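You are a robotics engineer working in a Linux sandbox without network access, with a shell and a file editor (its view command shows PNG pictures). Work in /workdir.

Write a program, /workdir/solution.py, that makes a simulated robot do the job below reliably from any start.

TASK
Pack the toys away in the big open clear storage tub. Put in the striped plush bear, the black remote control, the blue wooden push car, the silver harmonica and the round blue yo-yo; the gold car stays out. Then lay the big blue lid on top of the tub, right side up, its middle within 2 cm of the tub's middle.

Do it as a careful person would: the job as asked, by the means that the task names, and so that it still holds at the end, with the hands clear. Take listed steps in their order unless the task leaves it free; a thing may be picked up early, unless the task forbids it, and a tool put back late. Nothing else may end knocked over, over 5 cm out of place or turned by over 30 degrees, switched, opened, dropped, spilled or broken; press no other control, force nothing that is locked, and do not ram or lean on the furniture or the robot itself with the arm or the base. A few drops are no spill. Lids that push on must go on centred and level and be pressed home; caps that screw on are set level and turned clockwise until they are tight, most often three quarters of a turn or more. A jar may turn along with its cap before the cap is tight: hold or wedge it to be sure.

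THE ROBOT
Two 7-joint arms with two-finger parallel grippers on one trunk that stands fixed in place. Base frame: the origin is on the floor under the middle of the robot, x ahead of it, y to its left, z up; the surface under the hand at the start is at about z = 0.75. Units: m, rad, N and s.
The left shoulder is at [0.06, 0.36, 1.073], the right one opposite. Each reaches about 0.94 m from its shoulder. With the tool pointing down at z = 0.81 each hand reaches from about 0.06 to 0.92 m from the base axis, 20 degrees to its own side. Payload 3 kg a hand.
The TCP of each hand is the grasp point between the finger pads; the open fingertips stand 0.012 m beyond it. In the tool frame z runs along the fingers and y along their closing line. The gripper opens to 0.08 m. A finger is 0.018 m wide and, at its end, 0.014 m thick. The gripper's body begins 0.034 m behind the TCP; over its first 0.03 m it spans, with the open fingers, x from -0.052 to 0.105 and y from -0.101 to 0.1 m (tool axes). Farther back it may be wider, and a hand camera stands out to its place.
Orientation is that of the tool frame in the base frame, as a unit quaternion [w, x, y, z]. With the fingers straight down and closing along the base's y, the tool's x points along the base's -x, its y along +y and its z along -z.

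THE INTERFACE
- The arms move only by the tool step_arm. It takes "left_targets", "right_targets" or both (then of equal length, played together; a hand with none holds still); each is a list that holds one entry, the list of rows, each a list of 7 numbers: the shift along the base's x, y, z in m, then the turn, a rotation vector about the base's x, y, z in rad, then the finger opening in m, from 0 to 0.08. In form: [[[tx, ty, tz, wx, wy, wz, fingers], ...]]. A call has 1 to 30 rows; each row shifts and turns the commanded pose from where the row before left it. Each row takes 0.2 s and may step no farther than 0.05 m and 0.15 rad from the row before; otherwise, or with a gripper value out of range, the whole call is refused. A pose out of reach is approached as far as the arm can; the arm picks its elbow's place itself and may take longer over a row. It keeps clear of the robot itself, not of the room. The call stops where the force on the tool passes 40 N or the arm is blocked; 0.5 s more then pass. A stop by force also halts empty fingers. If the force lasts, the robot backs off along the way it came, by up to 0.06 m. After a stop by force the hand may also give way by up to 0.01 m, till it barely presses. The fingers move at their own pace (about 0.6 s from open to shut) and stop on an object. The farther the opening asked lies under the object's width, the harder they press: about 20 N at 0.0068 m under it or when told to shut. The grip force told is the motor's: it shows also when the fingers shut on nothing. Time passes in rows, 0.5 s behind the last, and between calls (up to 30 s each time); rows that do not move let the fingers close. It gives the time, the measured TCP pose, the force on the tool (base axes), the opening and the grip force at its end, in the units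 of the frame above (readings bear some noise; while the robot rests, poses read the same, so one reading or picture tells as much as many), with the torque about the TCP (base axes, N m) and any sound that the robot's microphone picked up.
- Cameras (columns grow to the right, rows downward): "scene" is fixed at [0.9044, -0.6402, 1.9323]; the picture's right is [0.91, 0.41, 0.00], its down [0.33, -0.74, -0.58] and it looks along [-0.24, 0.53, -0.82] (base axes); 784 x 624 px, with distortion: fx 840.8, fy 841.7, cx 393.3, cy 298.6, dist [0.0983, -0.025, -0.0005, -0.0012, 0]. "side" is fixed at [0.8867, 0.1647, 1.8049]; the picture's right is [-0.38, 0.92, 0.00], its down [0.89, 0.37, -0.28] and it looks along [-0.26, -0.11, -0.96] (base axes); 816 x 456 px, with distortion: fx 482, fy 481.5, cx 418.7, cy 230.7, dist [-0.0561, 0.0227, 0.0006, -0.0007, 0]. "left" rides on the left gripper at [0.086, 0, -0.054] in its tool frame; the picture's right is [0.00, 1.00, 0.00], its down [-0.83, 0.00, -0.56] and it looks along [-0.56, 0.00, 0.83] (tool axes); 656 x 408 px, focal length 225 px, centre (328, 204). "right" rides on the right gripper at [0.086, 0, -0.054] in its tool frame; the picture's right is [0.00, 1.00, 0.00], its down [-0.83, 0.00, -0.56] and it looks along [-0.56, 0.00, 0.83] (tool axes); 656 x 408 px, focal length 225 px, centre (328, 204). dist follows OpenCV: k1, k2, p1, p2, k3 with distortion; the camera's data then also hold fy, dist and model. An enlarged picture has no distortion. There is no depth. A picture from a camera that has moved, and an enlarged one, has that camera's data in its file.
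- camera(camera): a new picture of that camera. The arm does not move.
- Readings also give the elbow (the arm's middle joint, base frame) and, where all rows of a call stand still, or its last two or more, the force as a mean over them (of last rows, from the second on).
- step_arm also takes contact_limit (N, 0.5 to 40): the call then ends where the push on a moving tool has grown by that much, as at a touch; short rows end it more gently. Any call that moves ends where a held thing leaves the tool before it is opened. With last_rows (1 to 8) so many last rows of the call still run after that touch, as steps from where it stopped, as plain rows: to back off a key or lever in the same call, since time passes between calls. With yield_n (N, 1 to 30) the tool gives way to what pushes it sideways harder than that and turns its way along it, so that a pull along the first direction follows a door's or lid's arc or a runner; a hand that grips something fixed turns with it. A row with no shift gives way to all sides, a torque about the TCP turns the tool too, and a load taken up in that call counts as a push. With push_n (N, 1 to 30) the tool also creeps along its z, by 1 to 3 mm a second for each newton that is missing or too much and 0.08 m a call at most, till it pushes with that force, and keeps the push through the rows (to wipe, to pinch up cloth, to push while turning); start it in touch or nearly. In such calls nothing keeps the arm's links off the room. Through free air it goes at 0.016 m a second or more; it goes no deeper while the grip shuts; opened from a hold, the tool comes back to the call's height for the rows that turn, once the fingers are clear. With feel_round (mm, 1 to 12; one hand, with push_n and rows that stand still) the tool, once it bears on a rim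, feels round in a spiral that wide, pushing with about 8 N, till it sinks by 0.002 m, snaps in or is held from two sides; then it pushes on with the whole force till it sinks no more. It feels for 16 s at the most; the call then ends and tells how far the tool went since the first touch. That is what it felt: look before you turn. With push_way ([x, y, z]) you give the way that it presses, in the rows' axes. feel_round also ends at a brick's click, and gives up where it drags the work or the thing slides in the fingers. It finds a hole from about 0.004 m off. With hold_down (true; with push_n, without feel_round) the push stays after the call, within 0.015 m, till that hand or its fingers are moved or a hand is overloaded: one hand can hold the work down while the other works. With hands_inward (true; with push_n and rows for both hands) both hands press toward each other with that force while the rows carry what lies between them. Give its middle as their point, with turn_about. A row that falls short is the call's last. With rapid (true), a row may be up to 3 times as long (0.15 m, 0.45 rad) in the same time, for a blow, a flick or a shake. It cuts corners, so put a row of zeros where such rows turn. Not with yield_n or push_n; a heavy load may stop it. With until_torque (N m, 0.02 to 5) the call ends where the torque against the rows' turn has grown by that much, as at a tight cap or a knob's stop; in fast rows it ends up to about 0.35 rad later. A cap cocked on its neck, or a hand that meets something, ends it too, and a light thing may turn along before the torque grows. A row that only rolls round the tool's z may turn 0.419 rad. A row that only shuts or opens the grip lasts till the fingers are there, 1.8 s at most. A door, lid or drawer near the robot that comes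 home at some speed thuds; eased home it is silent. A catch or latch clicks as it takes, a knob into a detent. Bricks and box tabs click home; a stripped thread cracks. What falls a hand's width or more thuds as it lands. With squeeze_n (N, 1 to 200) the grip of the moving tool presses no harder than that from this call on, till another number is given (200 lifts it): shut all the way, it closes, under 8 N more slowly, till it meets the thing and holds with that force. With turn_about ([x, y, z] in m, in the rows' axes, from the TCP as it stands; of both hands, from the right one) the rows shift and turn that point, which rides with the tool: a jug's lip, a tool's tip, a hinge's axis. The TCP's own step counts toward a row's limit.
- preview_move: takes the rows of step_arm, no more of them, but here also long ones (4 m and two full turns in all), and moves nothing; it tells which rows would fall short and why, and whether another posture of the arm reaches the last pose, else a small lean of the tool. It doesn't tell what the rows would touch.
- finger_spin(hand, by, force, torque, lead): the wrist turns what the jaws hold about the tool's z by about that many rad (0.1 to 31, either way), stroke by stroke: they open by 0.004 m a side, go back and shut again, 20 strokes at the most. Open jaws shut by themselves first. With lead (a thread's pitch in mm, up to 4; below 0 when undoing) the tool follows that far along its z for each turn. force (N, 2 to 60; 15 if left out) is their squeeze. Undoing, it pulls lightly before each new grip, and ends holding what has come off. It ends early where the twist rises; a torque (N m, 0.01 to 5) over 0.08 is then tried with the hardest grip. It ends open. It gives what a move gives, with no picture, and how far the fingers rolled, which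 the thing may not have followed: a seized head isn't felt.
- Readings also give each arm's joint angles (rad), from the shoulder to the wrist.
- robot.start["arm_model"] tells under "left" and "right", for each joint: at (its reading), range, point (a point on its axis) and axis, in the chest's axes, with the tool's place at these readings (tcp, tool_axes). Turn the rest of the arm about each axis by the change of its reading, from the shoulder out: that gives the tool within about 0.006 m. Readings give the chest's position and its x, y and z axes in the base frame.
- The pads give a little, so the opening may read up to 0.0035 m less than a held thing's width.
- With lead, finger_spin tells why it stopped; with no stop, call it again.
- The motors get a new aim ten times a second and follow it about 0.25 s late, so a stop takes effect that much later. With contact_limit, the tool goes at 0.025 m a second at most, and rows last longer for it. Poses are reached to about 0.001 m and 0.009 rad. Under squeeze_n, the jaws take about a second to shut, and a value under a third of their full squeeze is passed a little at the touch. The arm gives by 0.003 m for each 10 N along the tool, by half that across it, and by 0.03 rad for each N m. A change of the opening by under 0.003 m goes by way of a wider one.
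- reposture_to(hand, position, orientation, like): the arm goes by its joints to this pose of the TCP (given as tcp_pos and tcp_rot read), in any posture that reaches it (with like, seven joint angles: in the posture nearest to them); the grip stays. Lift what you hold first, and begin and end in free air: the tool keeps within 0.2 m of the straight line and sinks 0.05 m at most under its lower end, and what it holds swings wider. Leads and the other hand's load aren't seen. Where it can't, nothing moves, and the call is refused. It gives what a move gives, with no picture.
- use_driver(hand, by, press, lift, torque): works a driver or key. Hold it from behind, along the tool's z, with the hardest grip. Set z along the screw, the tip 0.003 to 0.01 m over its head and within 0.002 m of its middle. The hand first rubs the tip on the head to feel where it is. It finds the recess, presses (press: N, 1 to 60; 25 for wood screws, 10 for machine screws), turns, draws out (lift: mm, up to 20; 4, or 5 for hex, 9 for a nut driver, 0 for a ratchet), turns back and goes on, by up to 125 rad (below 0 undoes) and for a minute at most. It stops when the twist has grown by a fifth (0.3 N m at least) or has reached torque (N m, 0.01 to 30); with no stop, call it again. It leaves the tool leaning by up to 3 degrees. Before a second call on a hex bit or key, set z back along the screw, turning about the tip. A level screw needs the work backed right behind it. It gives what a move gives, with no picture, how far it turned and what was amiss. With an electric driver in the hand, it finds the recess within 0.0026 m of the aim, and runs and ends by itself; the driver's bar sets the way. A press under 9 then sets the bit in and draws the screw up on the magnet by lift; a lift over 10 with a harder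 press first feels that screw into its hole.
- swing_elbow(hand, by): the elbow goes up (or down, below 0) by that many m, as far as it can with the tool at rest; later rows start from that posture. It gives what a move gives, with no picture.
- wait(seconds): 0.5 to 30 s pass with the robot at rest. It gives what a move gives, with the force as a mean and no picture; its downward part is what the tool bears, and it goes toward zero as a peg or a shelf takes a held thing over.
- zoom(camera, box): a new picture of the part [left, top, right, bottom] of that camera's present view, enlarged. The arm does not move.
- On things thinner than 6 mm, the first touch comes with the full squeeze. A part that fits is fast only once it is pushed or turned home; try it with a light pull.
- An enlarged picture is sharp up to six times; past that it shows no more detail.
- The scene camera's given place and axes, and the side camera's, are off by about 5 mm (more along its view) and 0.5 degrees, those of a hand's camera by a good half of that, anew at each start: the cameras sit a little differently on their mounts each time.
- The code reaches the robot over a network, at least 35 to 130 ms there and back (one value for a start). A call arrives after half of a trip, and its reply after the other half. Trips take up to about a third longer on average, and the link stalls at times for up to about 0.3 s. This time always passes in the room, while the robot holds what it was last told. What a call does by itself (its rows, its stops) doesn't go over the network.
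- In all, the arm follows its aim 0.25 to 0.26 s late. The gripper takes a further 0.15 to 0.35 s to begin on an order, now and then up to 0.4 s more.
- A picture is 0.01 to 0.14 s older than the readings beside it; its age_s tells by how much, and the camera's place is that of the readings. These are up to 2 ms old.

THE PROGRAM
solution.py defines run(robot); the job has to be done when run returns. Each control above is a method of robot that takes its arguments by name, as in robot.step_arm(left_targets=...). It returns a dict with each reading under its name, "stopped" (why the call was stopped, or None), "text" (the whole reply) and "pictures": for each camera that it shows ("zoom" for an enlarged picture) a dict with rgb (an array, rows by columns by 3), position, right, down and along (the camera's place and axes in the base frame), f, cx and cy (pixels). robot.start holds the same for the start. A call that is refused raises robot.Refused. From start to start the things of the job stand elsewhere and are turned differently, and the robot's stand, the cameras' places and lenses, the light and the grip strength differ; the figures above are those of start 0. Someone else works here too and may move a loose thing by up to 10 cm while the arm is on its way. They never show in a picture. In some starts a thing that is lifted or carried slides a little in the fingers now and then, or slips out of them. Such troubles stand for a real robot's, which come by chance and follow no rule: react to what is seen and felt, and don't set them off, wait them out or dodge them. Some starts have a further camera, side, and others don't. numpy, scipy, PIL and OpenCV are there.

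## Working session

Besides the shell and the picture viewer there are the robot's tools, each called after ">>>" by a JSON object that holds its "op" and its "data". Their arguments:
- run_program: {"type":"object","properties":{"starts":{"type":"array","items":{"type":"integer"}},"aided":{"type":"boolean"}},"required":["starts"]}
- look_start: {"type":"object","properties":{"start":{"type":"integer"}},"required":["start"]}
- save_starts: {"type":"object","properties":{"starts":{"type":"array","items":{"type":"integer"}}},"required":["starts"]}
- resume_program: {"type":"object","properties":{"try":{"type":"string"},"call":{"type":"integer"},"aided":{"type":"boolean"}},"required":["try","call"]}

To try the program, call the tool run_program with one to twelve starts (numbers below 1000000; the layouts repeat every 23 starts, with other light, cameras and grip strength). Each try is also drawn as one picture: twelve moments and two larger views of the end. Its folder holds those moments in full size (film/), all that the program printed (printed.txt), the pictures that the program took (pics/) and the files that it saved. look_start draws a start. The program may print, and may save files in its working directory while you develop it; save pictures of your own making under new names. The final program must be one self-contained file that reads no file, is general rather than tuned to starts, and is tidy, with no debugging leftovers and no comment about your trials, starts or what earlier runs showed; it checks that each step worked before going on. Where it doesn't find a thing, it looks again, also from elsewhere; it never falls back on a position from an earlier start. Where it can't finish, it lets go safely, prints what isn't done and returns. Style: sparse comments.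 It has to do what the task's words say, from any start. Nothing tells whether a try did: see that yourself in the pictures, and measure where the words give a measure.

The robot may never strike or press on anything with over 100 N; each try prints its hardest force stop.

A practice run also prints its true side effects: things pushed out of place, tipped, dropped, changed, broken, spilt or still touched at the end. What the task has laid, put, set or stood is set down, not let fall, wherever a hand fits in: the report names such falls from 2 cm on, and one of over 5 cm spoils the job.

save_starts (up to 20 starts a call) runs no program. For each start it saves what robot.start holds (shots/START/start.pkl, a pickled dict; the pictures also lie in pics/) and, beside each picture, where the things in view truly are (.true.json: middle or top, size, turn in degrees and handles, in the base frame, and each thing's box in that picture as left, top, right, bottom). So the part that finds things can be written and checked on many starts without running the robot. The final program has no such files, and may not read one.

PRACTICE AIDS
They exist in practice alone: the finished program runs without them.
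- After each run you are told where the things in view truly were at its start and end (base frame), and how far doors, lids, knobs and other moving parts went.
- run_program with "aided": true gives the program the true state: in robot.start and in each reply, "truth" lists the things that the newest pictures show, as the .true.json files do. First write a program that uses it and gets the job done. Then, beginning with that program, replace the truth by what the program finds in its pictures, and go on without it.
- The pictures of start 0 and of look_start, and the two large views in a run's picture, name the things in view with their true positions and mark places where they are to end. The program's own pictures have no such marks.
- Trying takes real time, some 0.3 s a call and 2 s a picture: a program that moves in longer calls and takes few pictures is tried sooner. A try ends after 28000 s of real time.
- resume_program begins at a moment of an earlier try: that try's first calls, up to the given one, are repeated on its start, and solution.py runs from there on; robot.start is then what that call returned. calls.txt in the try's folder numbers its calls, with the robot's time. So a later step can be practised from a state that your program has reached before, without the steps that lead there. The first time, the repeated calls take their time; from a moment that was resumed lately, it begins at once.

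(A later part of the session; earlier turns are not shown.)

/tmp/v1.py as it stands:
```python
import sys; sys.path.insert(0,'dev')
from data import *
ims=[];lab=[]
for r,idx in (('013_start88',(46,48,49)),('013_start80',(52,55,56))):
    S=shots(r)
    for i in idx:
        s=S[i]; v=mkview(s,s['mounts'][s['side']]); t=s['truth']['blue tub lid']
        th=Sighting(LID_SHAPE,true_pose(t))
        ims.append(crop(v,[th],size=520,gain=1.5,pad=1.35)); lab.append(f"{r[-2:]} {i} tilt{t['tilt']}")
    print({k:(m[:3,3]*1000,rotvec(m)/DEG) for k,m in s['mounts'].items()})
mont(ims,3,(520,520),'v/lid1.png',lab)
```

>>> {"op": "run_program", "data": {"starts": [230,231,232,233,234,235,236,237,238,239,240,241], "aided": false}}

```text
start 230: the program ran to its end; ended at 372 s after 161 calls; force stops 0; side effects: none; picture: runs/022_start230/film.png
truly, at the start (base frame, m): striped plush bear middle [0.68, -0.143, 0.78]; clear storage tub middle [0.562, 0.225, 0.804], turned 159.0 degrees; blue wooden push car middle [0.812, 0.374, 0.785], turned -168.0 degrees; black remote control middle [0.772, -0.191, 0.765], turned 111.0 degrees; yo-yo middle [0.771, 0.215, 0.768], turned -81.0 degrees; harmonica middle [0.697, 0.013, 0.76], turned -14.0 degrees; blue tub lid middle [0.42, -0.098, 0.757], turned -90.0 degrees; black reverse key middle [0.786, -0.188, 0.766], slid to -0.0 (shut 0.0, open 0.002); rear axle middle [0.713, -0.34, 0.765], turned to -0.0 degrees (shut 0.0, open 360.0); left car door middle [0.77, -0.306, 0.779], turned to 0.0 degrees (shut 0.0, open 60.0); orange forward key middle [0.799, -0.216, 0.767], slid to -0.0 (shut 0.0, open 0.002); gold toy car middle [0.765, -0.339, 0.781], turned -89.0 degrees
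truly, at the end (base frame, m): striped plush bear middle [0.502, 0.238, 0.785]; clear storage tub middle [0.562, 0.225, 0.804], turned 159.0 degrees; blue wooden push car middle [0.611, 0.195, 0.789], turned -110.0 degrees; black remote control middle [0.553, 0.196, 0.769], turned -111.0 degrees; yo-yo middle [0.578, 0.293, 0.772], turned 139.0 degrees; harmonica middle [0.549, 0.184, 0.795], turned -111.0 degrees; blue tub lid middle [0.562, 0.225, 0.857], turned -111.0 degrees; sponge middle [0.6, 0.645, 0.766]; battery middle [0.61, 0.505, 0.761], turned -3.0 degrees; battery middle [0.61, 0.47, 0.761], turned 0.0 degrees; plastic cup middle [0.725, 0.67, 0.8], turned -90.0 degrees; white battery tray middle [0.61, 0.47, 0.757], turned -90.0 degrees; battery middle [0.61, 0.435, 0.761], turned 3.0 degrees; kitchen scale tare button middle [0.779, 0.47, 0.769], slid to -0.0 (shut 0.0, open 0.002); small steel screwdriver middle [0.741, -0.444, 0.754], turned -149.0 degrees
truly, parts that move: black reverse key slides from 0 (shut) to 2 (open) mm: -0 at the start, -0 to -0 on the way, -0 at the end; rear axle turns from 0 (shut) to 360 (open) degrees: -0 at the start, -0 to -0 on the way, -0 at the end; left car door turns from 0 (shut) to 60 (open) degrees: 0 at the start, 0 to 0 on the way, 0 at the end; orange forward key slides from 0 (shut) to 2 (open) mm: -0 at the start, -0 to -0 on the way, -0 at the end; right car door turns from 0 (shut) to 60 (open) degrees: 0 at the start, 0 to 0 on the way, 0 at the end; front push car wheels turns from 0 (shut) to 360 (open) degrees: 0 at the start, -5.9 to 0 on the way, -1.6 at the end; left front wheel turns from 0 (shut) to 360 (open) degrees: 0 at the start, 0 to 0 on the way, 0 at the end; kitchen scale tare button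 slides from 0 (shut) to 2 (open) mm: -0 at the start, -0 to -0 on the way, -0 at the end

start 231: the program ran to its end; ended at 544 s after 241 calls; force stops 0; side effects: none; picture: runs/022_start231/film.png
truly, at the start (base frame, m): striped plush bear middle [0.607, -0.129, 0.78]; clear storage tub middle [0.524, 0.132, 0.804], turned -168.0 degrees; blue wooden push car middle [0.939, 0.319, 0.785], turned -37.0 degrees; black remote control middle [0.816, -0.159, 0.765], turned -94.0 degrees; yo-yo middle [0.902, 0.171, 0.768], turned -148.0 degrees; harmonica middle [0.723, 0.02, 0.76], turned 86.0 degrees; blue tub lid middle [0.378, -0.19, 0.757], turned -90.0 degrees; battery middle [0.61, 0.385, 0.761], turned 3.0 degrees; battery middle [0.61, 0.42, 0.761], turned 0.0 degrees; white battery tray middle [0.61, 0.42, 0.757], turned -90.0 degrees; battery middle [0.61, 0.455, 0.761], turned -3.0 degrees; left car door middle [0.728, -0.398, 0.779], turned to 0.0 degrees (shut 0.0, open 60.0); kitchen scale tare button middle [0.779, 0.42, 0.769], slid to -0.0 (shut 0.0, open 0.002); orange forward key middle [0.802, -0.125, 0.767], slid to -0.0 (shut 0.0, open 0.002)
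truly, at the end (base frame, m): striped plush bear middle [0.464, 0.114, 0.785]; clear storage tub middle [0.527, 0.134, 0.804], turned -168.0 degrees; blue wooden push car middle [0.579, 0.159, 0.789], turned 110.0 degrees; black remote control middle [0.522, 0.167, 0.769], turned -80.0 degrees; yo-yo middle [0.549, 0.076, 0.772], turned 122.0 degrees; harmonica middle [0.52, 0.166, 0.795], turned 102.0 degrees; blue tub lid middle [0.527, 0.134, 0.857], turned -77.0 degrees; sponge middle [0.6, 0.595, 0.766]; plastic cup middle [0.725, 0.62, 0.8], turned -90.0 degrees; battery middle [0.61, 0.455, 0.761], turned -3.0 degrees; battery middle [0.61, 0.42, 0.761], turned 0.0 degrees; white battery tray middle [0.61, 0.42, 0.757], turned -90.0 degrees; small steel screwdriver middle [0.698, -0.535, 0.754], turned -149.0 degrees; rear axle middle [0.671, -0.432, 0.765], turned to -0.0 degrees (shut 0.0, open 360.0); right car door middle [0.729, -0.465, 0.779], turned to 0.0 degrees (shut 0.0, open 60.0); battery middle [0.61, 0.385, 0.761], turned 3.0 degrees
truly, parts that move: left car door turns from 0 (shut) to 60 (open) degrees: 0 at the start, 0 to 0 on the way, 0 at the end; kitchen scale tare button slides from 0 (shut) to 2 (open) mm: -0 at the start, -0 to -0 on the way, -0 at the end; orange forward key slides from 0 (shut) to 2 (open) mm: -0 at the start, -0 to -0 on the way, -0 at the end; rear axle turns from 0 (shut) to 360 (open) degrees: -0 at the start, -0 to -0 on the way, -0 at the end; right car door turns from 0 (shut) to 60 (open) degrees: 0 at the start, 0 to 0 on the way, 0 at the end; left front wheel turns from 0 (shut) to 360 (open) degrees: 0 at the start, 0 to 0 on the way, 0 at the end; black reverse key slides from 0 (shut) to 2 (open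) mm: -0 at the start, -0 to -0 on the way, -0 at the end; surface spray bottle trigger turns from 0 (shut) to 20 (open) degrees: -0 at the start, -0 to -0 on the way, -0 at the end

start 232: the program ran to its end; ended at 465 s after 197 calls; force stops 0; side effects: none; picture: runs/022_start232/film.png
truly, at the start (base frame, m): striped plush bear middle [0.601, -0.147, 0.78]; clear storage tub middle [0.49, 0.112, 0.804], turned -90.0 degrees; blue wooden push car middle [0.583, 0.287, 0.785], turned 173.0 degrees; black remote control middle [0.696, -0.261, 0.765], turned 154.0 degrees; yo-yo middle [0.67, 0.163, 0.768], turned -131.0 degrees; harmonica middle [0.679, 0.059, 0.76], turned -82.0 degrees; blue tub lid middle [0.37, -0.208, 0.757], turned -90.0 degrees; rear push car wheels middle [0.621, 0.282, 0.766], turned to 0.0 degrees (shut 0.0, open 360.0); front push car wheels middle [0.545, 0.292, 0.766], turned to 0.0 degrees (shut 0.0, open 360.0); black reverse key middle [0.704, -0.249, 0.766], slid to -0.0 (shut 0.0, open 0.002); orange forward key middle [0.732, -0.261, 0.767], slid to -0.0 (shut 0.0, open 0.002); battery middle [0.56, 0.435, 0.761], turned 3.0 degrees; battery middle [0.56, 0.47, 0.761], turned 0.0 degrees; white battery tray middle [0.56, 0.47, 0.757], turned -90.0 degrees; kitchen scale tare button middle [0.729, 0.47, 0.769], slid to -0.0 (shut 0.0, open 0.002); battery middle [0.56, 0.505, 0.761], turned -3.0 degrees
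truly, at the end (base frame, m): striped plush bear middle [0.497, 0.047, 0.785]; clear storage tub middle [0.49, 0.113, 0.804], turned -90.0 degrees; blue wooden push car middle [0.507, 0.169, 0.789], turned -4.0 degrees; black remote control middle [0.523, 0.096, 0.769], turned 159.0 degrees; yo-yo middle [0.419, 0.099, 0.772], turned -138.0 degrees; harmonica middle [0.514, 0.103, 0.795], turned -174.0 degrees; blue tub lid middle [0.491, 0.113, 0.857], turned -90.0 degrees; sponge middle [0.55, 0.645, 0.766]; plastic cup middle [0.675, 0.67, 0.8], turned -90.0 degrees; battery middle [0.56, 0.505, 0.761], turned -3.0 degrees; battery middle [0.56, 0.47, 0.761], turned 0.0 degrees; white battery tray middle [0.56, 0.47, 0.757], turned -90.0 degrees; battery middle [0.56, 0.435, 0.761], turned 3.0 degrees; rear axle middle [0.663, -0.45, 0.765], turned to -0.0 degrees (shut 0.0, open 360.0); small steel screwdriver middle [0.691, -0.553, 0.754], turned -149.0 degrees; right car door middle [0.721, -0.482, 0.779], turned to 0.0 degrees (shut 0.0, open 60.0)
truly, parts that move: rear push car wheels turns from 0 (shut) to 360 (open) degrees: 0 at the start, -5 to 14.1 on the way, 14 at the end; front push car wheels turns from 0 (shut) to 360 (open) degrees: 0 at the start, -2.9 to 229.1 on the way, 229.1 at the end; black reverse key slides from 0 (shut) to 2 (open) mm: -0 at the start, -0 to -0 on the way, -0 at the end; orange forward key slides from 0 (shut) to 2 (open) mm: -0 at the start, -0 to -0 on the way, -0 at the end; kitchen scale tare button slides from 0 (shut) to 2 (open) mm: -0 at the start, -0 to -0 on the way, -0 at the end; rear axle turns from 0 (shut) to 360 (open) degrees: -0 at the start, -0 to -0 on the way, -0 at the end; left car door turns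 from 0 (shut) to 60 (open) degrees: 0 at the start, 0 to 0 on the way, 0 at the end; clear pencil case lid turns from 0 (shut) to 110 (open) degrees: 134.7 at the start, 134.7 to 134.7 on the way, 134.7 at the end

start 233: the program ran to its end; ended at 490 s after 209 calls; force stops 0; side effects: none; picture: runs/022_start233/film.png
truly, at the start (base frame, m): striped plush bear middle [0.715, -0.239, 0.78]; clear storage tub middle [0.567, 0.218, 0.804], turned -142.0 degrees; blue wooden push car middle [0.864, 0.319, 0.785], turned -51.0 degrees; black remote control middle [0.725, -0.071, 0.765], turned 92.0 degrees; yo-yo middle [0.88, 0.033, 0.768], turned 162.0 degrees; harmonica middle [0.837, -0.095, 0.76], turned -87.0 degrees; blue tub lid middle [0.42, -0.184, 0.757], turned -90.0 degrees; orange forward key middle [0.742, -0.104, 0.767], slid to -0.0 (shut 0.0, open 0.002); black reverse key middle [0.739, -0.073, 0.766], slid to -0.0 (shut 0.0, open 0.002); battery middle [0.61, 0.435, 0.761], turned 3.0 degrees; left car door middle [0.77, -0.391, 0.779], turned to 0.0 degrees (shut 0.0, open 60.0); battery middle [0.61, 0.47, 0.761], turned 0.0 degrees; rear axle middle [0.713, -0.425, 0.765], turned to -0.0 degrees (shut 0.0, open 360.0); white battery tray middle [0.61, 0.47, 0.757], turned -90.0 degrees; gold toy car middle [0.765, -0.424, 0.781], turned -89.0 degrees; battery middle [0.61, 0.505, 0.761], turned -3.0 degrees
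truly, at the end (base frame, m): striped plush bear middle [0.606, 0.162, 0.785]; clear storage tub middle [0.567, 0.218, 0.804], turned -142.0 degrees; blue wooden push car middle [0.542, 0.265, 0.789], turned 38.0 degrees; black remote control middle [0.592, 0.237, 0.769], turned -145.0 degrees; yo-yo middle [0.522, 0.179, 0.772], turned 16.0 degrees; harmonica middle [0.601, 0.244, 0.795], turned -141.0 degrees; blue tub lid middle [0.567, 0.218, 0.857], turned -51.0 degrees; sponge middle [0.6, 0.645, 0.766]; battery middle [0.61, 0.505, 0.761], turned -3.0 degrees; battery middle [0.61, 0.47, 0.761], turned 0.0 degrees; plastic cup middle [0.725, 0.67, 0.8], turned -90.0 degrees; white battery tray middle [0.61, 0.47, 0.757], turned -90.0 degrees; battery middle [0.61, 0.435, 0.761], turned 3.0 degrees; rear axle middle [0.713, -0.425, 0.765], turned to -0.0 degrees (shut 0.0, open 360.0); small steel screwdriver middle [0.741, -0.529, 0.754], turned -149.0 degrees; right car door middle [0.771, -0.458, 0.779], turned to 0.0 degrees (shut 0.0, open 60.0)
truly, parts that move: orange forward key slides from 0 (shut) to 2 (open) mm: -0 at the start, -0 to -0 on the way, -0 at the end; black reverse key slides from 0 (shut) to 2 (open) mm: -0 at the start, -0 to -0 on the way, -0 at the end; left car door turns from 0 (shut) to 60 (open) degrees: 0 at the start, 0 to 0 on the way, 0 at the end; rear axle turns from 0 (shut) to 360 (open) degrees: -0 at the start, -0 to -0 on the way, -0 at the end; right car door turns from 0 (shut) to 60 (open) degrees: 0 at the start, 0 to 0 on the way, 0 at the end; rear push car wheels turns from 0 (shut) to 360 (open) degrees: 0 at the start, -1.4 to 0 on the way, -1.4 at the end; front push car wheels turns from 0 (shut) to 360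 (open) degrees: 0 at the start, -4.6 to 21.5 on the way, 21.4 at the end; left front wheel turns from 0 (shut) to 360 (open) degrees: 0 at the start, 0 to 0 on the way, 0 at the end

start 234: the program ran to its end; ended at 580 s after 253 calls; force stops 0; side effects: none; picture: runs/022_start234/film.png
truly, at the start (base frame, m): striped plush bear middle [0.641, -0.208, 0.78]; clear storage tub middle [0.473, 0.134, 0.804], turned 76.0 degrees; blue wooden push car middle [0.737, 0.199, 0.785], turned 168.0 degrees; black remote control middle [0.858, -0.032, 0.765], turned -159.0 degrees; yo-yo middle [0.713, 0.036, 0.768], turned 165.0 degrees; harmonica middle [0.854, 0.082, 0.76], turned 149.0 degrees; blue tub lid middle [0.404, -0.19, 0.757], turned -90.0 degrees; battery middle [0.56, 0.385, 0.761], turned 3.0 degrees; battery middle [0.56, 0.42, 0.761], turned 0.0 degrees; white battery tray middle [0.56, 0.42, 0.757], turned -90.0 degrees; battery middle [0.56, 0.455, 0.761], turned -3.0 degrees; front push car wheels middle [0.7, 0.207, 0.766], turned to 0.0 degrees (shut 0.0, open 360.0)
truly, at the end (base frame, m): striped plush bear middle [0.456, 0.071, 0.785]; clear storage tub middle [0.475, 0.137, 0.804], turned 76.0 degrees; blue wooden push car middle [0.496, 0.191, 0.789], turned -17.0 degrees; black remote control middle [0.51, 0.13, 0.769], turned 166.0 degrees; yo-yo middle [0.407, 0.16, 0.772], turned 109.0 degrees; harmonica middle [0.507, 0.131, 0.795], turned 165.0 degrees; blue tub lid middle [0.475, 0.136, 0.857], turned -105.0 degrees; sponge middle [0.55, 0.595, 0.766]; plastic cup middle [0.675, 0.62, 0.8], turned -90.0 degrees; battery middle [0.56, 0.455, 0.761], turned -3.0 degrees; surface spray bottle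 trigger middle [0.844, 0.62, 0.93], turned to -0.0 degrees (shut 0.0, open 20.0); battery middle [0.56, 0.42, 0.761], turned 0.0 degrees; white battery tray middle [0.56, 0.42, 0.757], turned -90.0 degrees; battery middle [0.56, 0.385, 0.761], turned 3.0 degrees; rear axle middle [0.697, -0.432, 0.765], turned to -0.0 degrees (shut 0.0, open 360.0); small steel screwdriver middle [0.724, -0.535, 0.754], turned -149.0 degrees
truly, parts that move: front push car wheels turns from 0 (shut) to 360 (open) degrees: 0 at the start, -2.8 to 0.5 on the way, -2.3 at the end; rear axle turns from 0 (shut) to 360 (open) degrees: -0 at the start, -0 to -0 on the way, -0 at the end; rear push car wheels turns from 0 (shut) to 360 (open) degrees: 0 at the start, -3.1 to 0.5 on the way, -3.1 at the end; kitchen scale tare button slides from 0 (shut) to 2 (open) mm: -0 at the start, -0 to -0 on the way, -0 at the end; left car door turns from 0 (shut) to 60 (open) degrees: 0 at the start, 0 to 0 on the way, 0 at the end; clear pencil case lid turns from 0 (shut) to 110 (open) degrees: 134.7 at the start, 134.7 to 134.7 on the way, 134.7 at the end; left front wheel turns from 0 (shut) to 360 (open) degrees: 0 at the start, 0 to 0 on the way, 0 at the end; black reverse key slides from 0 (shut) to 2 (open) mm: -0 at the start, -0 to -0 on the way, -0 at the end

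start 235: the program ran to its end; ended at 531 s after 235 calls; force stops 0; side effects: none; picture: runs/022_start235/film.png
truly, at the start (base frame, m): striped plush bear middle [0.647, -0.083, 0.78]; clear storage tub middle [0.513, 0.163, 0.804], turned -4.0 degrees; blue wooden push car middle [0.777, 0.265, 0.785], turned -119.0 degrees; black remote control middle [0.643, -0.251, 0.765], turned -85.0 degrees; yo-yo middle [0.774, 0.149, 0.768], turned 30.0 degrees; harmonica middle [0.83, 0.037, 0.76], turned -58.0 degrees; blue tub lid middle [0.414, -0.19, 0.757], turned -90.0 degrees; orange forward key middle [0.625, -0.22, 0.767], slid to -0.0 (shut 0.0, open 0.002); left car door middle [0.765, -0.398, 0.779], turned to 0.0 degrees (shut 0.0, open 60.0); battery middle [0.56, 0.385, 0.761], turned 3.0 degrees; rear axle middle [0.708, -0.432, 0.765], turned to -0.0 degrees (shut 0.0, open 360.0); clear pencil case middle [0.867, -0.186, 0.76], turned -90.0 degrees; gold toy car middle [0.76, -0.431, 0.781], turned -89.0 degrees; battery middle [0.56, 0.42, 0.761], turned 0.0 degrees; white battery tray middle [0.56, 0.42, 0.757], turned -90.0 degrees; left front wheel middle [0.812, -0.394, 0.765], turned to 0.0 degrees (shut 0.0, open 360.0)
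truly, at the end (base frame, m): striped plush bear middle [0.51, 0.097, 0.785]; clear storage tub middle [0.513, 0.165, 0.804], turned -4.0 degrees; blue wooden push car middle [0.52, 0.219, 0.789], turned -4.0 degrees; black remote control middle [0.547, 0.167, 0.769], turned 173.0 degrees; yo-yo middle [0.441, 0.139, 0.772], turned -150.0 degrees; harmonica middle [0.551, 0.166, 0.795], turned -2.0 degrees; blue tub lid middle [0.513, 0.165, 0.857], turned -94.0 degrees; sponge middle [0.55, 0.595, 0.766]; plastic cup middle [0.675, 0.62, 0.8], turned -90.0 degrees; battery middle [0.56, 0.455, 0.761], turned -3.0 degrees; surface spray bottle trigger middle [0.844, 0.62, 0.93], turned to -0.0 degrees (shut 0.0, open 20.0); battery middle [0.56, 0.42, 0.761], turned 0.0 degrees; white battery tray middle [0.56, 0.42, 0.757], turned -90.0 degrees; battery middle [0.56, 0.385, 0.761], turned 3.0 degrees; rear axle middle [0.708, -0.432, 0.765], turned to -0.0 degrees (shut 0.0, open 360.0); small steel screwdriver middle [0.735, -0.535, 0.754], turned -149.0 degrees
truly, parts that move: orange forward key slides from 0 (shut) to 2 (open) mm: -0 at the start, -0 to -0 on the way, -0 at the end; left car door turns from 0 (shut) to 60 (open) degrees: 0 at the start, 0 to 0 on the way, 0 at the end; rear axle turns from 0 (shut) to 360 (open) degrees: -0 at the start, -0 to -0 on the way, -0 at the end; left front wheel turns from 0 (shut) to 360 (open) degrees: 0 at the start, 0 to 0 on the way, 0 at the end; front push car wheels turns from 0 (shut) to 360 (open) degrees: 0 at the start, -10 to 5.7 on the way, -9.3 at the end; kitchen scale tare button slides from 0 (shut) to 2 (open) mm: -0 at the start, -0 to -0 on the way, -0 at the end; black reverse key slides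 from 0 (shut) to 2 (open) mm: -0 at the start, -0 to -0 on the way, -0 at the end; rear push car wheels turns from 0 (shut) to 360 (open) degrees: 0 at the start, -14.7 to 2.8 on the way, -13.9 at the end

start 236: the program ran to its end; ended at 428 s after 184 calls; force stops 0; side effects: none; picture: runs/022_start236/film.png
truly, at the start (base frame, m): striped plush bear middle [0.601, -0.128, 0.78]; clear storage tub middle [0.47, 0.224, 0.804], turned -83.0 degrees; blue wooden push car middle [0.718, 0.311, 0.785], turned 81.0 degrees; black remote control middle [0.74, -0.226, 0.765], turned 79.0 degrees; yo-yo middle [0.867, 0.026, 0.768], turned -90.0 degrees; harmonica middle [0.713, 0.006, 0.76], turned 92.0 degrees; blue tub lid middle [0.337, -0.14, 0.757], turned -90.0 degrees; rear push car wheels middle [0.712, 0.273, 0.766], turned to 0.0 degrees (shut 0.0, open 360.0); battery middle [0.56, 0.435, 0.761], turned 3.0 degrees; front push car wheels middle [0.724, 0.348, 0.766], turned to 0.0 degrees (shut 0.0, open 360.0); battery middle [0.56, 0.47, 0.761], turned 0.0 degrees; white battery tray middle [0.56, 0.47, 0.757], turned -90.0 degrees; battery middle [0.56, 0.505, 0.761], turned -3.0 degrees; kitchen scale tare button middle [0.729, 0.47, 0.769], slid to -0.0 (shut 0.0, open 0.002); left car door middle [0.687, -0.348, 0.779], turned to 0.0 degrees (shut 0.0, open 60.0); gold toy car middle [0.682, -0.381, 0.781], turned -89.0 degrees
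truly, at the end (base frame, m): striped plush bear middle [0.402, 0.216, 0.785]; clear storage tub middle [0.47, 0.226, 0.804], turned -83.0 degrees; blue wooden push car middle [0.525, 0.226, 0.789], turned -79.0 degrees; black remote control middle [0.473, 0.197, 0.769], turned 97.0 degrees; yo-yo middle [0.457, 0.292, 0.772], turned 162.0 degrees; harmonica middle [0.476, 0.185, 0.795], turned 97.0 degrees; blue tub lid middle [0.47, 0.226, 0.857], turned -82.0 degrees; sponge middle [0.55, 0.645, 0.766]; plastic cup middle [0.675, 0.67, 0.8], turned -90.0 degrees; battery middle [0.56, 0.505, 0.761], turned -3.0 degrees; battery middle [0.56, 0.47, 0.761], turned 0.0 degrees; white battery tray middle [0.56, 0.47, 0.757], turned -90.0 degrees; battery middle [0.56, 0.435, 0.761], turned 3.0 degrees; small steel screwdriver middle [0.657, -0.485, 0.754], turned -149.0 degrees; right car door middle [0.688, -0.415, 0.779], turned to 0.0 degrees (shut 0.0, open 60.0); kitchen scale tare button middle [0.729, 0.47, 0.769], slid to -0.0 (shut 0.0, open 0.002)
truly, parts that move: rear push car wheels turns from 0 (shut) to 360 (open) degrees: 0 at the start, -11.4 to 3.6 on the way, -5.1 at the end; front push car wheels turns from 0 (shut) to 360 (open) degrees: 0 at the start, -12.6 to 0 on the way, -0.8 at the end; kitchen scale tare button slides from 0 (shut) to 2 (open) mm: -0 at the start, -0 to -0 on the way, -0 at the end; left car door turns from 0 (shut) to 60 (open) degrees: 0 at the start, 0 to 0 on the way, 0 at the end; rear axle turns from 0 (shut) to 360 (open) degrees: -0 at the start, -0 to -0 on the way, -0 at the end; right car door turns from 0 (shut) to 60 (open) degrees: 0 at the start, 0 to 0 on the way, 0 at the end; left front wheel turns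 from 0 (shut) to 360 (open) degrees: 0 at the start, 0 to 0 on the way, 0 at the end; clear pencil case lid turns from 0 (shut) to 110 (open) degrees: 134.7 at the start, 134.7 to 134.7 on the way, 134.7 at the end

start 237: the program ran to its end; ended at 595 s after 264 calls; force stops 0; side effects: none; picture: runs/022_start237/film.png
truly, at the start (base frame, m): striped plush bear middle [0.641, -0.214, 0.78]; clear storage tub middle [0.57, 0.151, 0.804], turned 86.0 degrees; blue wooden push car middle [0.742, 0.348, 0.785], turned -33.0 degrees; black remote control middle [0.771, -0.181, 0.765], turned -108.0 degrees; yo-yo middle [0.884, 0.127, 0.768], turned 110.0 degrees; harmonica middle [0.884, 0.028, 0.76], turned 141.0 degrees; blue tub lid middle [0.401, -0.14, 0.757], turned -90.0 degrees; left car door middle [0.751, -0.348, 0.779], turned to 0.0 degrees (shut 0.0, open 60.0); rear axle middle [0.694, -0.382, 0.765], turned to -0.0 degrees (shut 0.0, open 360.0); battery middle [0.56, 0.435, 0.761], turned 3.0 degrees; gold toy car middle [0.746, -0.381, 0.781], turned -89.0 degrees; black reverse key middle [0.758, -0.175, 0.766], slid to -0.0 (shut 0.0, open 0.002); rear push car wheels middle [0.71, 0.369, 0.766], turned to 0.0 degrees (shut 0.0, open 360.0); battery middle [0.56, 0.47, 0.761], turned 0.0 degrees; right car door middle [0.752, -0.415, 0.779], turned to 0.0 degrees (shut 0.0, open 60.0); orange forward key middle [0.766, -0.145, 0.767], slid to -0.0 (shut 0.0, open 0.002)
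truly, at the end (base frame, m): striped plush bear middle [0.504, 0.162, 0.786]; clear storage tub middle [0.57, 0.151, 0.804], turned 86.0 degrees; blue wooden push car middle [0.619, 0.159, 0.789], turned 88.0 degrees; black remote control middle [0.572, 0.186, 0.769], turned -93.0 degrees; yo-yo middle [0.546, 0.086, 0.778], turned -4.0 degrees; harmonica middle [0.574, 0.194, 0.795], turned 86.0 degrees; blue tub lid middle [0.57, 0.151, 0.857], turned -93.0 degrees; sponge middle [0.55, 0.645, 0.766]; plastic cup middle [0.675, 0.67, 0.8], turned -90.0 degrees; battery middle [0.56, 0.505, 0.761], turned -3.0 degrees; battery middle [0.56, 0.47, 0.761], turned 0.0 degrees; white battery tray middle [0.56, 0.47, 0.757], turned -90.0 degrees; battery middle [0.56, 0.435, 0.761], turned 3.0 degrees; kitchen scale tare button middle [0.729, 0.47, 0.769], slid to -0.0 (shut 0.0, open 0.002); small steel screwdriver middle [0.721, -0.485, 0.754], turned -149.0 degrees; rear axle middle [0.694, -0.382, 0.765], turned to -0.0 degrees (shut 0.0, open 360.0)
truly, parts that move: left car door turns from 0 (shut) to 60 (open) degrees: 0 at the start, 0 to 0 on the way, 0 at the end; rear axle turns from 0 (shut) to 360 (open) degrees: -0 at the start, -0 to -0 on the way, -0 at the end; black reverse key slides from 0 (shut) to 2 (open) mm: -0 at the start, -0 to -0 on the way, -0 at the end; rear push car wheels turns from 0 (shut) to 360 (open) degrees: 0 at the start, -16.8 to 3.4 on the way, 3.4 at the end; right car door turns from 0 (shut) to 60 (open) degrees: 0 at the start, 0 to 0 on the way, 0 at the end; orange forward key slides from 0 (shut) to 2 (open) mm: -0 at the start, -0 to -0 on the way, -0 at the end; front push car wheels turns from 0 (shut) to 360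 (open) degrees: 0 at the start, -14.2 to 3.9 on the way, 3.9 at the end; left front wheel turns from 0 (shut) to 360 (open) degrees: 0 at the start, 0 to 0 on the way, 0 at the end

start 238: the program ran to its end; ended at 442 s after 191 calls; force stops 0; side effects: none; picture: runs/022_start238/film.png
truly, at the start (base frame, m): striped plush bear middle [0.591, -0.215, 0.78]; clear storage tub middle [0.49, 0.226, 0.804], turned -90.0 degrees; blue wooden push car middle [0.847, 0.36, 0.785], turned -32.0 degrees; black remote control middle [0.758, -0.196, 0.765], turned 4.0 degrees; yo-yo middle [0.862, 0.082, 0.768], turned 140.0 degrees; harmonica middle [0.678, 0.052, 0.76], turned 108.0 degrees; blue tub lid middle [0.37, -0.094, 0.757], turned -90.0 degrees; battery middle [0.56, 0.435, 0.761], turned 3.0 degrees; orange forward key middle [0.726, -0.214, 0.767], slid to -0.0 (shut 0.0, open 0.002); black reverse key middle [0.757, -0.21, 0.766], slid to -0.0 (shut 0.0, open 0.002); left car door middle [0.72, -0.301, 0.779], turned to 0.0 degrees (shut 0.0, open 60.0); battery middle [0.56, 0.47, 0.761], turned 0.0 degrees; white battery tray middle [0.56, 0.47, 0.757], turned -90.0 degrees; gold toy car middle [0.715, -0.335, 0.781], turned -89.0 degrees; rear axle middle [0.663, -0.336, 0.765], turned to -0.0 degrees (shut 0.0, open 360.0); left front wheel middle [0.767, -0.298, 0.765], turned to 0.0 degrees (shut 0.0, open 360.0)
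truly, at the end (base frame, m): striped plush bear middle [0.425, 0.215, 0.784]; clear storage tub middle [0.491, 0.224, 0.804], turned -90.0 degrees; blue wooden push car middle [0.537, 0.231, 0.789], turned 90.0 degrees; black remote control middle [0.488, 0.26, 0.769], turned 86.0 degrees; yo-yo middle [0.489, 0.155, 0.772], turned 44.0 degrees; harmonica middle [0.497, 0.265, 0.796], turned 90.0 degrees; blue tub lid middle [0.49, 0.225, 0.857], turned -90.0 degrees; sponge middle [0.55, 0.645, 0.766]; plastic cup middle [0.675, 0.67, 0.8], turned -90.0 degrees; battery middle [0.56, 0.505, 0.761], turned -3.0 degrees; battery middle [0.56, 0.47, 0.761], turned 0.0 degrees; white battery tray middle [0.56, 0.47, 0.757], turned -90.0 degrees; battery middle [0.56, 0.435, 0.761], turned 3.0 degrees; surface spray bottle trigger middle [0.844, 0.67, 0.93], turned to -0.0 degrees (shut 0.0, open 20.0); kitchen scale tare button middle [0.729, 0.47, 0.769], slid to -0.0 (shut 0.0, open 0.002); small steel screwdriver middle [0.691, -0.44, 0.754], turned -149.0 degrees
truly, parts that move: orange forward key slides from 0 (shut) to 2 (open) mm: -0 at the start, -0 to -0 on the way, -0 at the end; black reverse key slides from 0 (shut) to 2 (open) mm: -0 at the start, -0 to -0 on the way, -0 at the end; left car door turns from 0 (shut) to 60 (open) degrees: 0 at the start, 0 to 0 on the way, 0 at the end; rear axle turns from 0 (shut) to 360 (open) degrees: -0 at the start, -0 to -0 on the way, -0 at the end; left front wheel turns from 0 (shut) to 360 (open) degrees: 0 at the start, 0 to 0 on the way, 0 at the end; right car door turns from 0 (shut) to 60 (open) degrees: 0 at the start, 0 to 0 on the way, 0 at the end; clear pencil case lid turns from 0 (shut) to 110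 (open) degrees: 134.7 at the start, 134.7 to 134.7 on the way, 134.7 at the end; kitchen scale tare button slides from 0 (shut) to 2 (open) mm: -0 at the start, -0 to -0 on the way, -0 at the end

start 239: the program ran to its end; ended at 383 s after 170 calls; force stops 0; side effects: none; picture: runs/022_start239/film.png
truly, at the start (base frame, m): striped plush bear middle [0.675, -0.039, 0.78]; clear storage tub middle [0.453, 0.13, 0.804], turned -90.0 degrees; blue wooden push car middle [0.676, 0.138, 0.785], turned 18.0 degrees; black remote control middle [0.651, -0.29, 0.765], turned -177.0 degrees; yo-yo middle [0.791, 0.268, 0.768], turned -146.0 degrees; harmonica middle [0.835, 0.084, 0.76], turned -133.0 degrees; blue tub lid middle [0.333, -0.19, 0.757], turned -90.0 degrees; rear push car wheels middle [0.64, 0.126, 0.766], turned to -0.0 degrees (shut 0.0, open 360.0); black reverse key middle [0.652, -0.275, 0.766], slid to -0.0 (shut 0.0, open 0.002); battery middle [0.56, 0.385, 0.761], turned 3.0 degrees; orange forward key middle [0.683, -0.272, 0.767], slid to -0.0 (shut 0.0, open 0.002); front push car wheels middle [0.712, 0.15, 0.766], turned to -0.0 degrees (shut 0.0, open 360.0); battery middle [0.56, 0.42, 0.761], turned 0.0 degrees; white battery tray middle [0.56, 0.42, 0.757], turned -90.0 degrees; battery middle [0.56, 0.455, 0.761], turned -3.0 degrees; left car door middle [0.684, -0.398, 0.779], turned to 0.0 degrees (shut 0.0, open 60.0)
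truly, at the end (base frame, m): striped plush bear middle [0.459, 0.065, 0.786]; clear storage tub middle [0.454, 0.132, 0.804], turned -90.0 degrees; blue wooden push car middle [0.462, 0.191, 0.789], turned -2.0 degrees; black remote control middle [0.483, 0.135, 0.769], turned -180.0 degrees; yo-yo middle [0.391, 0.122, 0.772], turned -148.0 degrees; harmonica middle [0.486, 0.133, 0.795], turned -178.0 degrees; blue tub lid middle [0.458, 0.128, 0.865], turned -91.0 degrees; sponge middle [0.55, 0.595, 0.766]; plastic cup middle [0.675, 0.62, 0.8], turned -90.0 degrees; battery middle [0.56, 0.455, 0.761], turned -3.0 degrees; surface spray bottle trigger middle [0.844, 0.62, 0.93], turned to -0.0 degrees (shut 0.0, open 20.0); small steel screwdriver middle [0.654, -0.535, 0.754], turned -149.0 degrees; right car door middle [0.685, -0.465, 0.779], turned to 0.0 degrees (shut 0.0, open 60.0); battery middle [0.56, 0.42, 0.761], turned 0.0 degrees; rear axle middle [0.627, -0.432, 0.765], turned to -0.0 degrees (shut 0.0, open 360.0); white battery tray middle [0.56, 0.42, 0.757], turned -90.0 degrees
truly, parts that move: rear push car wheels turns from 0 (shut) to 360 (open) degrees: -0 at the start, -15.2 to 0.2 on the way, -15.2 at the end; black reverse key slides from 0 (shut) to 2 (open) mm: -0 at the start, -0 to -0 on the way, -0 at the end; orange forward key slides from 0 (shut) to 2 (open) mm: -0 at the start, -0 to -0 on the way, -0 at the end; front push car wheels turns from 0 (shut) to 360 (open) degrees: -0 at the start, -3.8 to 0.2 on the way, -3.8 at the end; left car door turns from 0 (shut) to 60 (open) degrees: 0 at the start, 0 to 0 on the way, 0 at the end; rear axle turns from 0 (shut) to 360 (open) degrees: -0 at the start, -0 to -0 on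 the way, -0 at the end; left front wheel turns from 0 (shut) to 360 (open) degrees: 0 at the start, 0 to 0 on the way, 0 at the end; clear pencil case lid turns from 0 (shut) to 110 (open) degrees: 134.7 at the start, 134.7 to 134.7 on the way, 134.7 at the end

start 240: the program ran to its end; ended at 449 s after 186 calls; force stops 0; side effects: none; picture: runs/022_start240/film.png
truly, at the start (base frame, m): striped plush bear middle [0.593, -0.158, 0.78]; clear storage tub middle [0.525, 0.224, 0.804], turned 124.0 degrees; blue wooden push car middle [0.932, 0.156, 0.785], turned 108.0 degrees; black remote control middle [0.805, -0.13, 0.765], turned -145.0 degrees; yo-yo middle [0.791, 0.248, 0.768], turned 71.0 degrees; harmonica middle [0.832, 0.085, 0.76], turned 45.0 degrees; blue tub lid middle [0.383, -0.14, 0.757], turned -90.0 degrees; battery middle [0.61, 0.435, 0.761], turned 3.0 degrees; battery middle [0.61, 0.47, 0.761], turned 0.0 degrees; white battery tray middle [0.61, 0.47, 0.757], turned -90.0 degrees; battery middle [0.61, 0.505, 0.761], turned -3.0 degrees; left car door middle [0.733, -0.348, 0.779], turned to 0.0 degrees (shut 0.0, open 60.0); rear axle middle [0.676, -0.382, 0.765], turned to -0.0 degrees (shut 0.0, open 360.0); gold toy car middle [0.728, -0.381, 0.781], turned -89.0 degrees; right car door middle [0.734, -0.415, 0.779], turned to 0.0 degrees (shut 0.0, open 60.0); left front wheel middle [0.78, -0.344, 0.765], turned to 0.0 degrees (shut 0.0, open 360.0)
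truly, at the end (base frame, m): striped plush bear middle [0.49, 0.284, 0.785]; clear storage tub middle [0.526, 0.225, 0.804], turned 124.0 degrees; blue wooden push car middle [0.556, 0.178, 0.789], turned 34.0 degrees; black remote control middle [0.553, 0.238, 0.769], turned -146.0 degrees; yo-yo middle [0.463, 0.192, 0.772], turned -158.0 degrees; harmonica middle [0.56, 0.243, 0.795], turned 34.0 degrees; blue tub lid middle [0.526, 0.226, 0.857], turned -56.0 degrees; sponge middle [0.6, 0.645, 0.766]; battery middle [0.61, 0.505, 0.761], turned -3.0 degrees; battery middle [0.61, 0.47, 0.761], turned 0.0 degrees; plastic cup middle [0.725, 0.67, 0.8], turned -90.0 degrees; white battery tray middle [0.61, 0.47, 0.757], turned -90.0 degrees; battery middle [0.61, 0.435, 0.761], turned 3.0 degrees; small steel screwdriver middle [0.703, -0.485, 0.754], turned -149.0 degrees; surface spray bottle trigger middle [0.894, 0.67, 0.93], turned to -0.0 degrees (shut 0.0, open 20.0); right car door middle [0.734, -0.415, 0.779], turned to 0.0 degrees (shut 0.0, open 60.0)
truly, parts that move: left car door turns from 0 (shut) to 60 (open) degrees: 0 at the start, 0 to 0 on the way, 0 at the end; rear axle turns from 0 (shut) to 360 (open) degrees: -0 at the start, -0 to -0 on the way, -0 at the end; right car door turns from 0 (shut) to 60 (open) degrees: 0 at the start, 0 to 0 on the way, 0 at the end; left front wheel turns from 0 (shut) to 360 (open) degrees: 0 at the start, 0 to 0 on the way, 0 at the end; black reverse key slides from 0 (shut) to 2 (open) mm: -0 at the start, -0 to -0 on the way, -0 at the end; orange forward key slides from 0 (shut) to 2 (open) mm: -0 at the start, -0 to -0 on the way, -0 at the end; front push car wheels turns from 0 (shut) to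 360 (open) degrees: 0 at the start, -39.5 to 1.3 on the way, -32.6 at the end; kitchen scale tare button slides from 0 (shut) to 2 (open) mm: -0 at the start, -0 to -0 on the way, -0 at the end

start 241: the program ran to its end; ended at 484 s after 200 calls; force stops 0; side effects: none; picture: runs/022_start241/film.png
truly, at the start (base frame, m): striped plush bear middle [0.609, -0.372, 0.78]; clear storage tub middle [0.486, 0.017, 0.804], turned 16.0 degrees; blue wooden push car middle [0.621, 0.271, 0.785], turned -50.0 degrees; black remote control middle [0.737, -0.197, 0.765], turned 44.0 degrees; yo-yo middle [0.779, 0.081, 0.768], turned 19.0 degrees; harmonica middle [0.859, 0.01, 0.76], turned -6.0 degrees; blue tub lid middle [0.37, -0.275, 0.757], turned -90.0 degrees; front push car wheels middle [0.646, 0.242, 0.766], turned to -0.0 degrees (shut 0.0, open 360.0); rear push car wheels middle [0.596, 0.3, 0.766], turned to -0.0 degrees (shut 0.0, open 360.0); orange forward key middle [0.724, -0.231, 0.767], slid to -0.0 (shut 0.0, open 0.002)
truly, at the end (base frame, m): striped plush bear middle [0.468, 0.083, 0.785]; clear storage tub middle [0.486, 0.017, 0.804], turned 16.0 degrees; blue wooden push car middle [0.485, -0.04, 0.789], turned -164.0 degrees; black remote control middle [0.462, 0.007, 0.769], turned 16.0 degrees; yo-yo middle [0.546, 0.046, 0.772], turned -159.0 degrees; harmonica middle [0.45, 0.007, 0.795], turned -164.0 degrees; blue tub lid middle [0.487, 0.013, 0.865], turned -76.0 degrees; sponge middle [0.55, 0.595, 0.766]; plastic cup middle [0.675, 0.62, 0.8], turned -90.0 degrees; battery middle [0.56, 0.455, 0.761], turned -3.0 degrees; rear axle middle [0.663, -0.516, 0.765], turned to -0.0 degrees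 (shut 0.0, open 360.0); right car door middle [0.721, -0.549, 0.779], turned to 0.0 degrees (shut 0.0, open 60.0); battery middle [0.56, 0.42, 0.761], turned 0.0 degrees; gold toy car middle [0.715, -0.515, 0.781], turned -89.0 degrees; white battery tray middle [0.56, 0.42, 0.757], turned -90.0 degrees; small steel screwdriver middle [0.69, -0.62, 0.754], turned -149.0 degrees
truly, parts that move: front push car wheels turns from 0 (shut) to 360 (open) degrees: -0 at the start, -0 to 38.9 on the way, 38.9 at the end; rear push car wheels turns from 0 (shut) to 360 (open) degrees: -0 at the start, -0 to 36.4 on the way, 36.4 at the end; orange forward key slides from 0 (shut) to 2 (open) mm: -0 at the start, -0 to -0 on the way, -0 at the end; black reverse key slides from 0 (shut) to 2 (open) mm: -0 at the start, -0 to -0 on the way, -0 at the end; kitchen scale tare button slides from 0 (shut) to 2 (open) mm: -0 at the start, -0 to -0 on the way, -0 at the end; clear pencil case lid turns from 0 (shut) to 110 (open) degrees: 134.7 at the start, 134.7 to 134.7 on the way, 134.7 at the end; left car door turns from 0 (shut) to 60 (open) degrees: 0 at the start, 0 to 0 on the way, 0 at the end; rear axle turns from 0 (shut) to 360 (open) degrees: -0 at the start, -0 to -0 on the way, -0 at the end
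```

View /workdir/runs/022_start239/film.png

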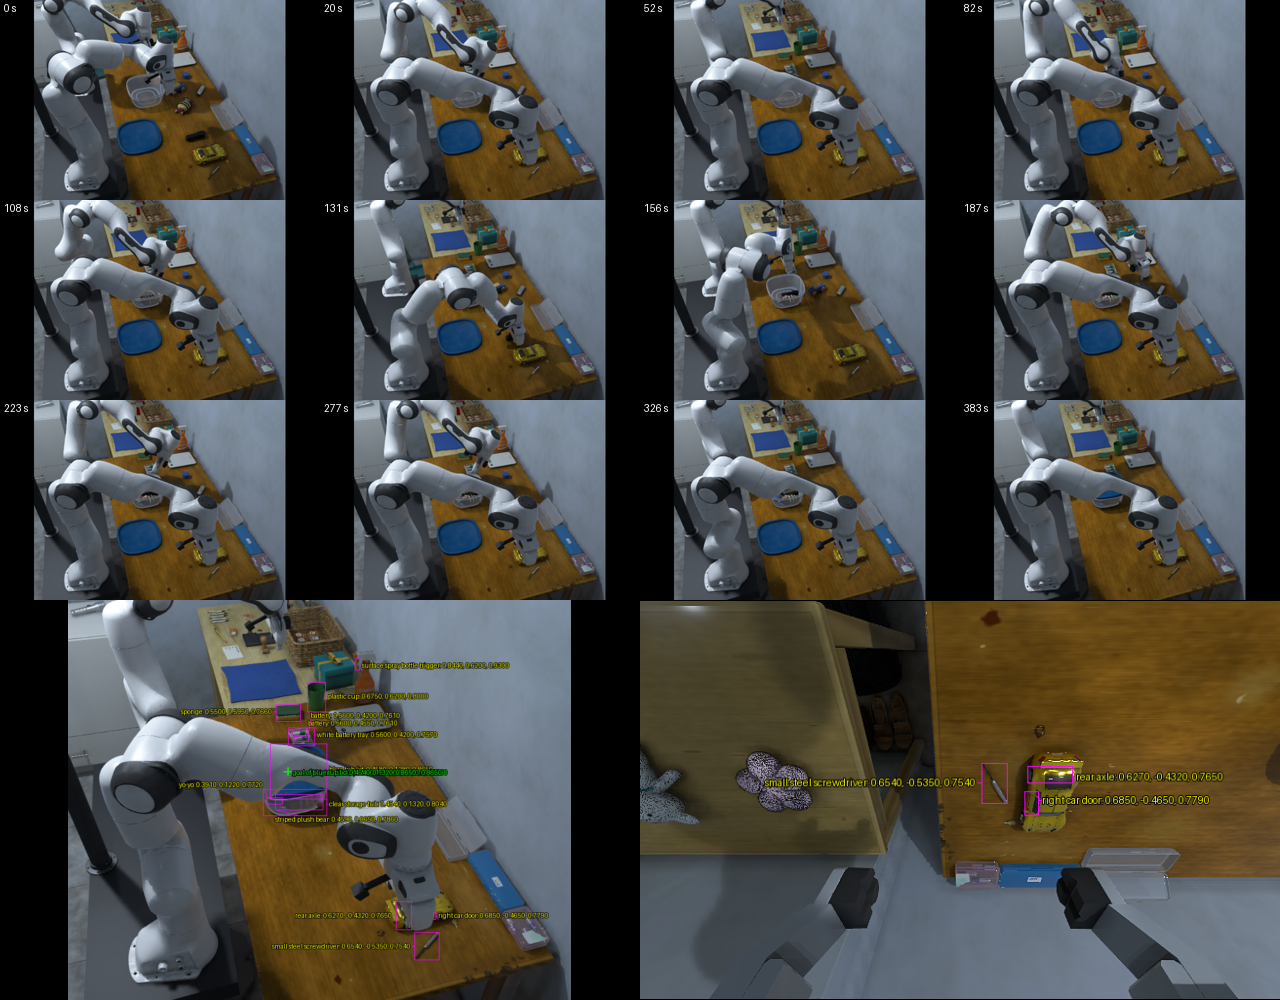

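```bash
cd /workdir; wc -c runs/022*/printed.txt | tail -14; ls runs/022_start239; tail -22 runs/022_start239/calls.txt | cut -c1-220; cp solution.py dev/v1.py
```

```text
0 runs/022_start230/printed.txt
0 runs/022_start231/printed.txt
0 runs/022_start232/printed.txt
0 runs/022_start233/printed.txt
0 runs/022_start234/printed.txt
0 runs/022_start235/printed.txt
0 runs/022_start236/printed.txt
0 runs/022_start237/printed.txt
0 runs/022_start238/printed.txt
0 runs/022_start239/printed.txt
0 runs/022_start240/printed.txt
0 runs/022_start241/printed.txt
0 total
calls.txt
film
film.png
pics
printed.txt
solution.py
149 338.0 s camera
150 339.2 s step_arm
151 345.8 s step_arm
152 348.4 s step_arm
153 352.5 s step_arm
154 352.7 s camera
155 355.1 s step_arm
156 355.3 s camera
157 358.3 s step_arm
158 358.4 s camera
159 360.3 s step_arm
160 361.6 s step_arm
161 363.8 s step_arm
162 363.9 s camera
163 366.1 s step_arm
164 367.5 s reposture_to
165 372.8 s step_arm
166 376.8 s step_arm
167 376.9 s camera
168 379.0 s step_arm
169 379.1 s camera
170 383.4 s step_arm
```

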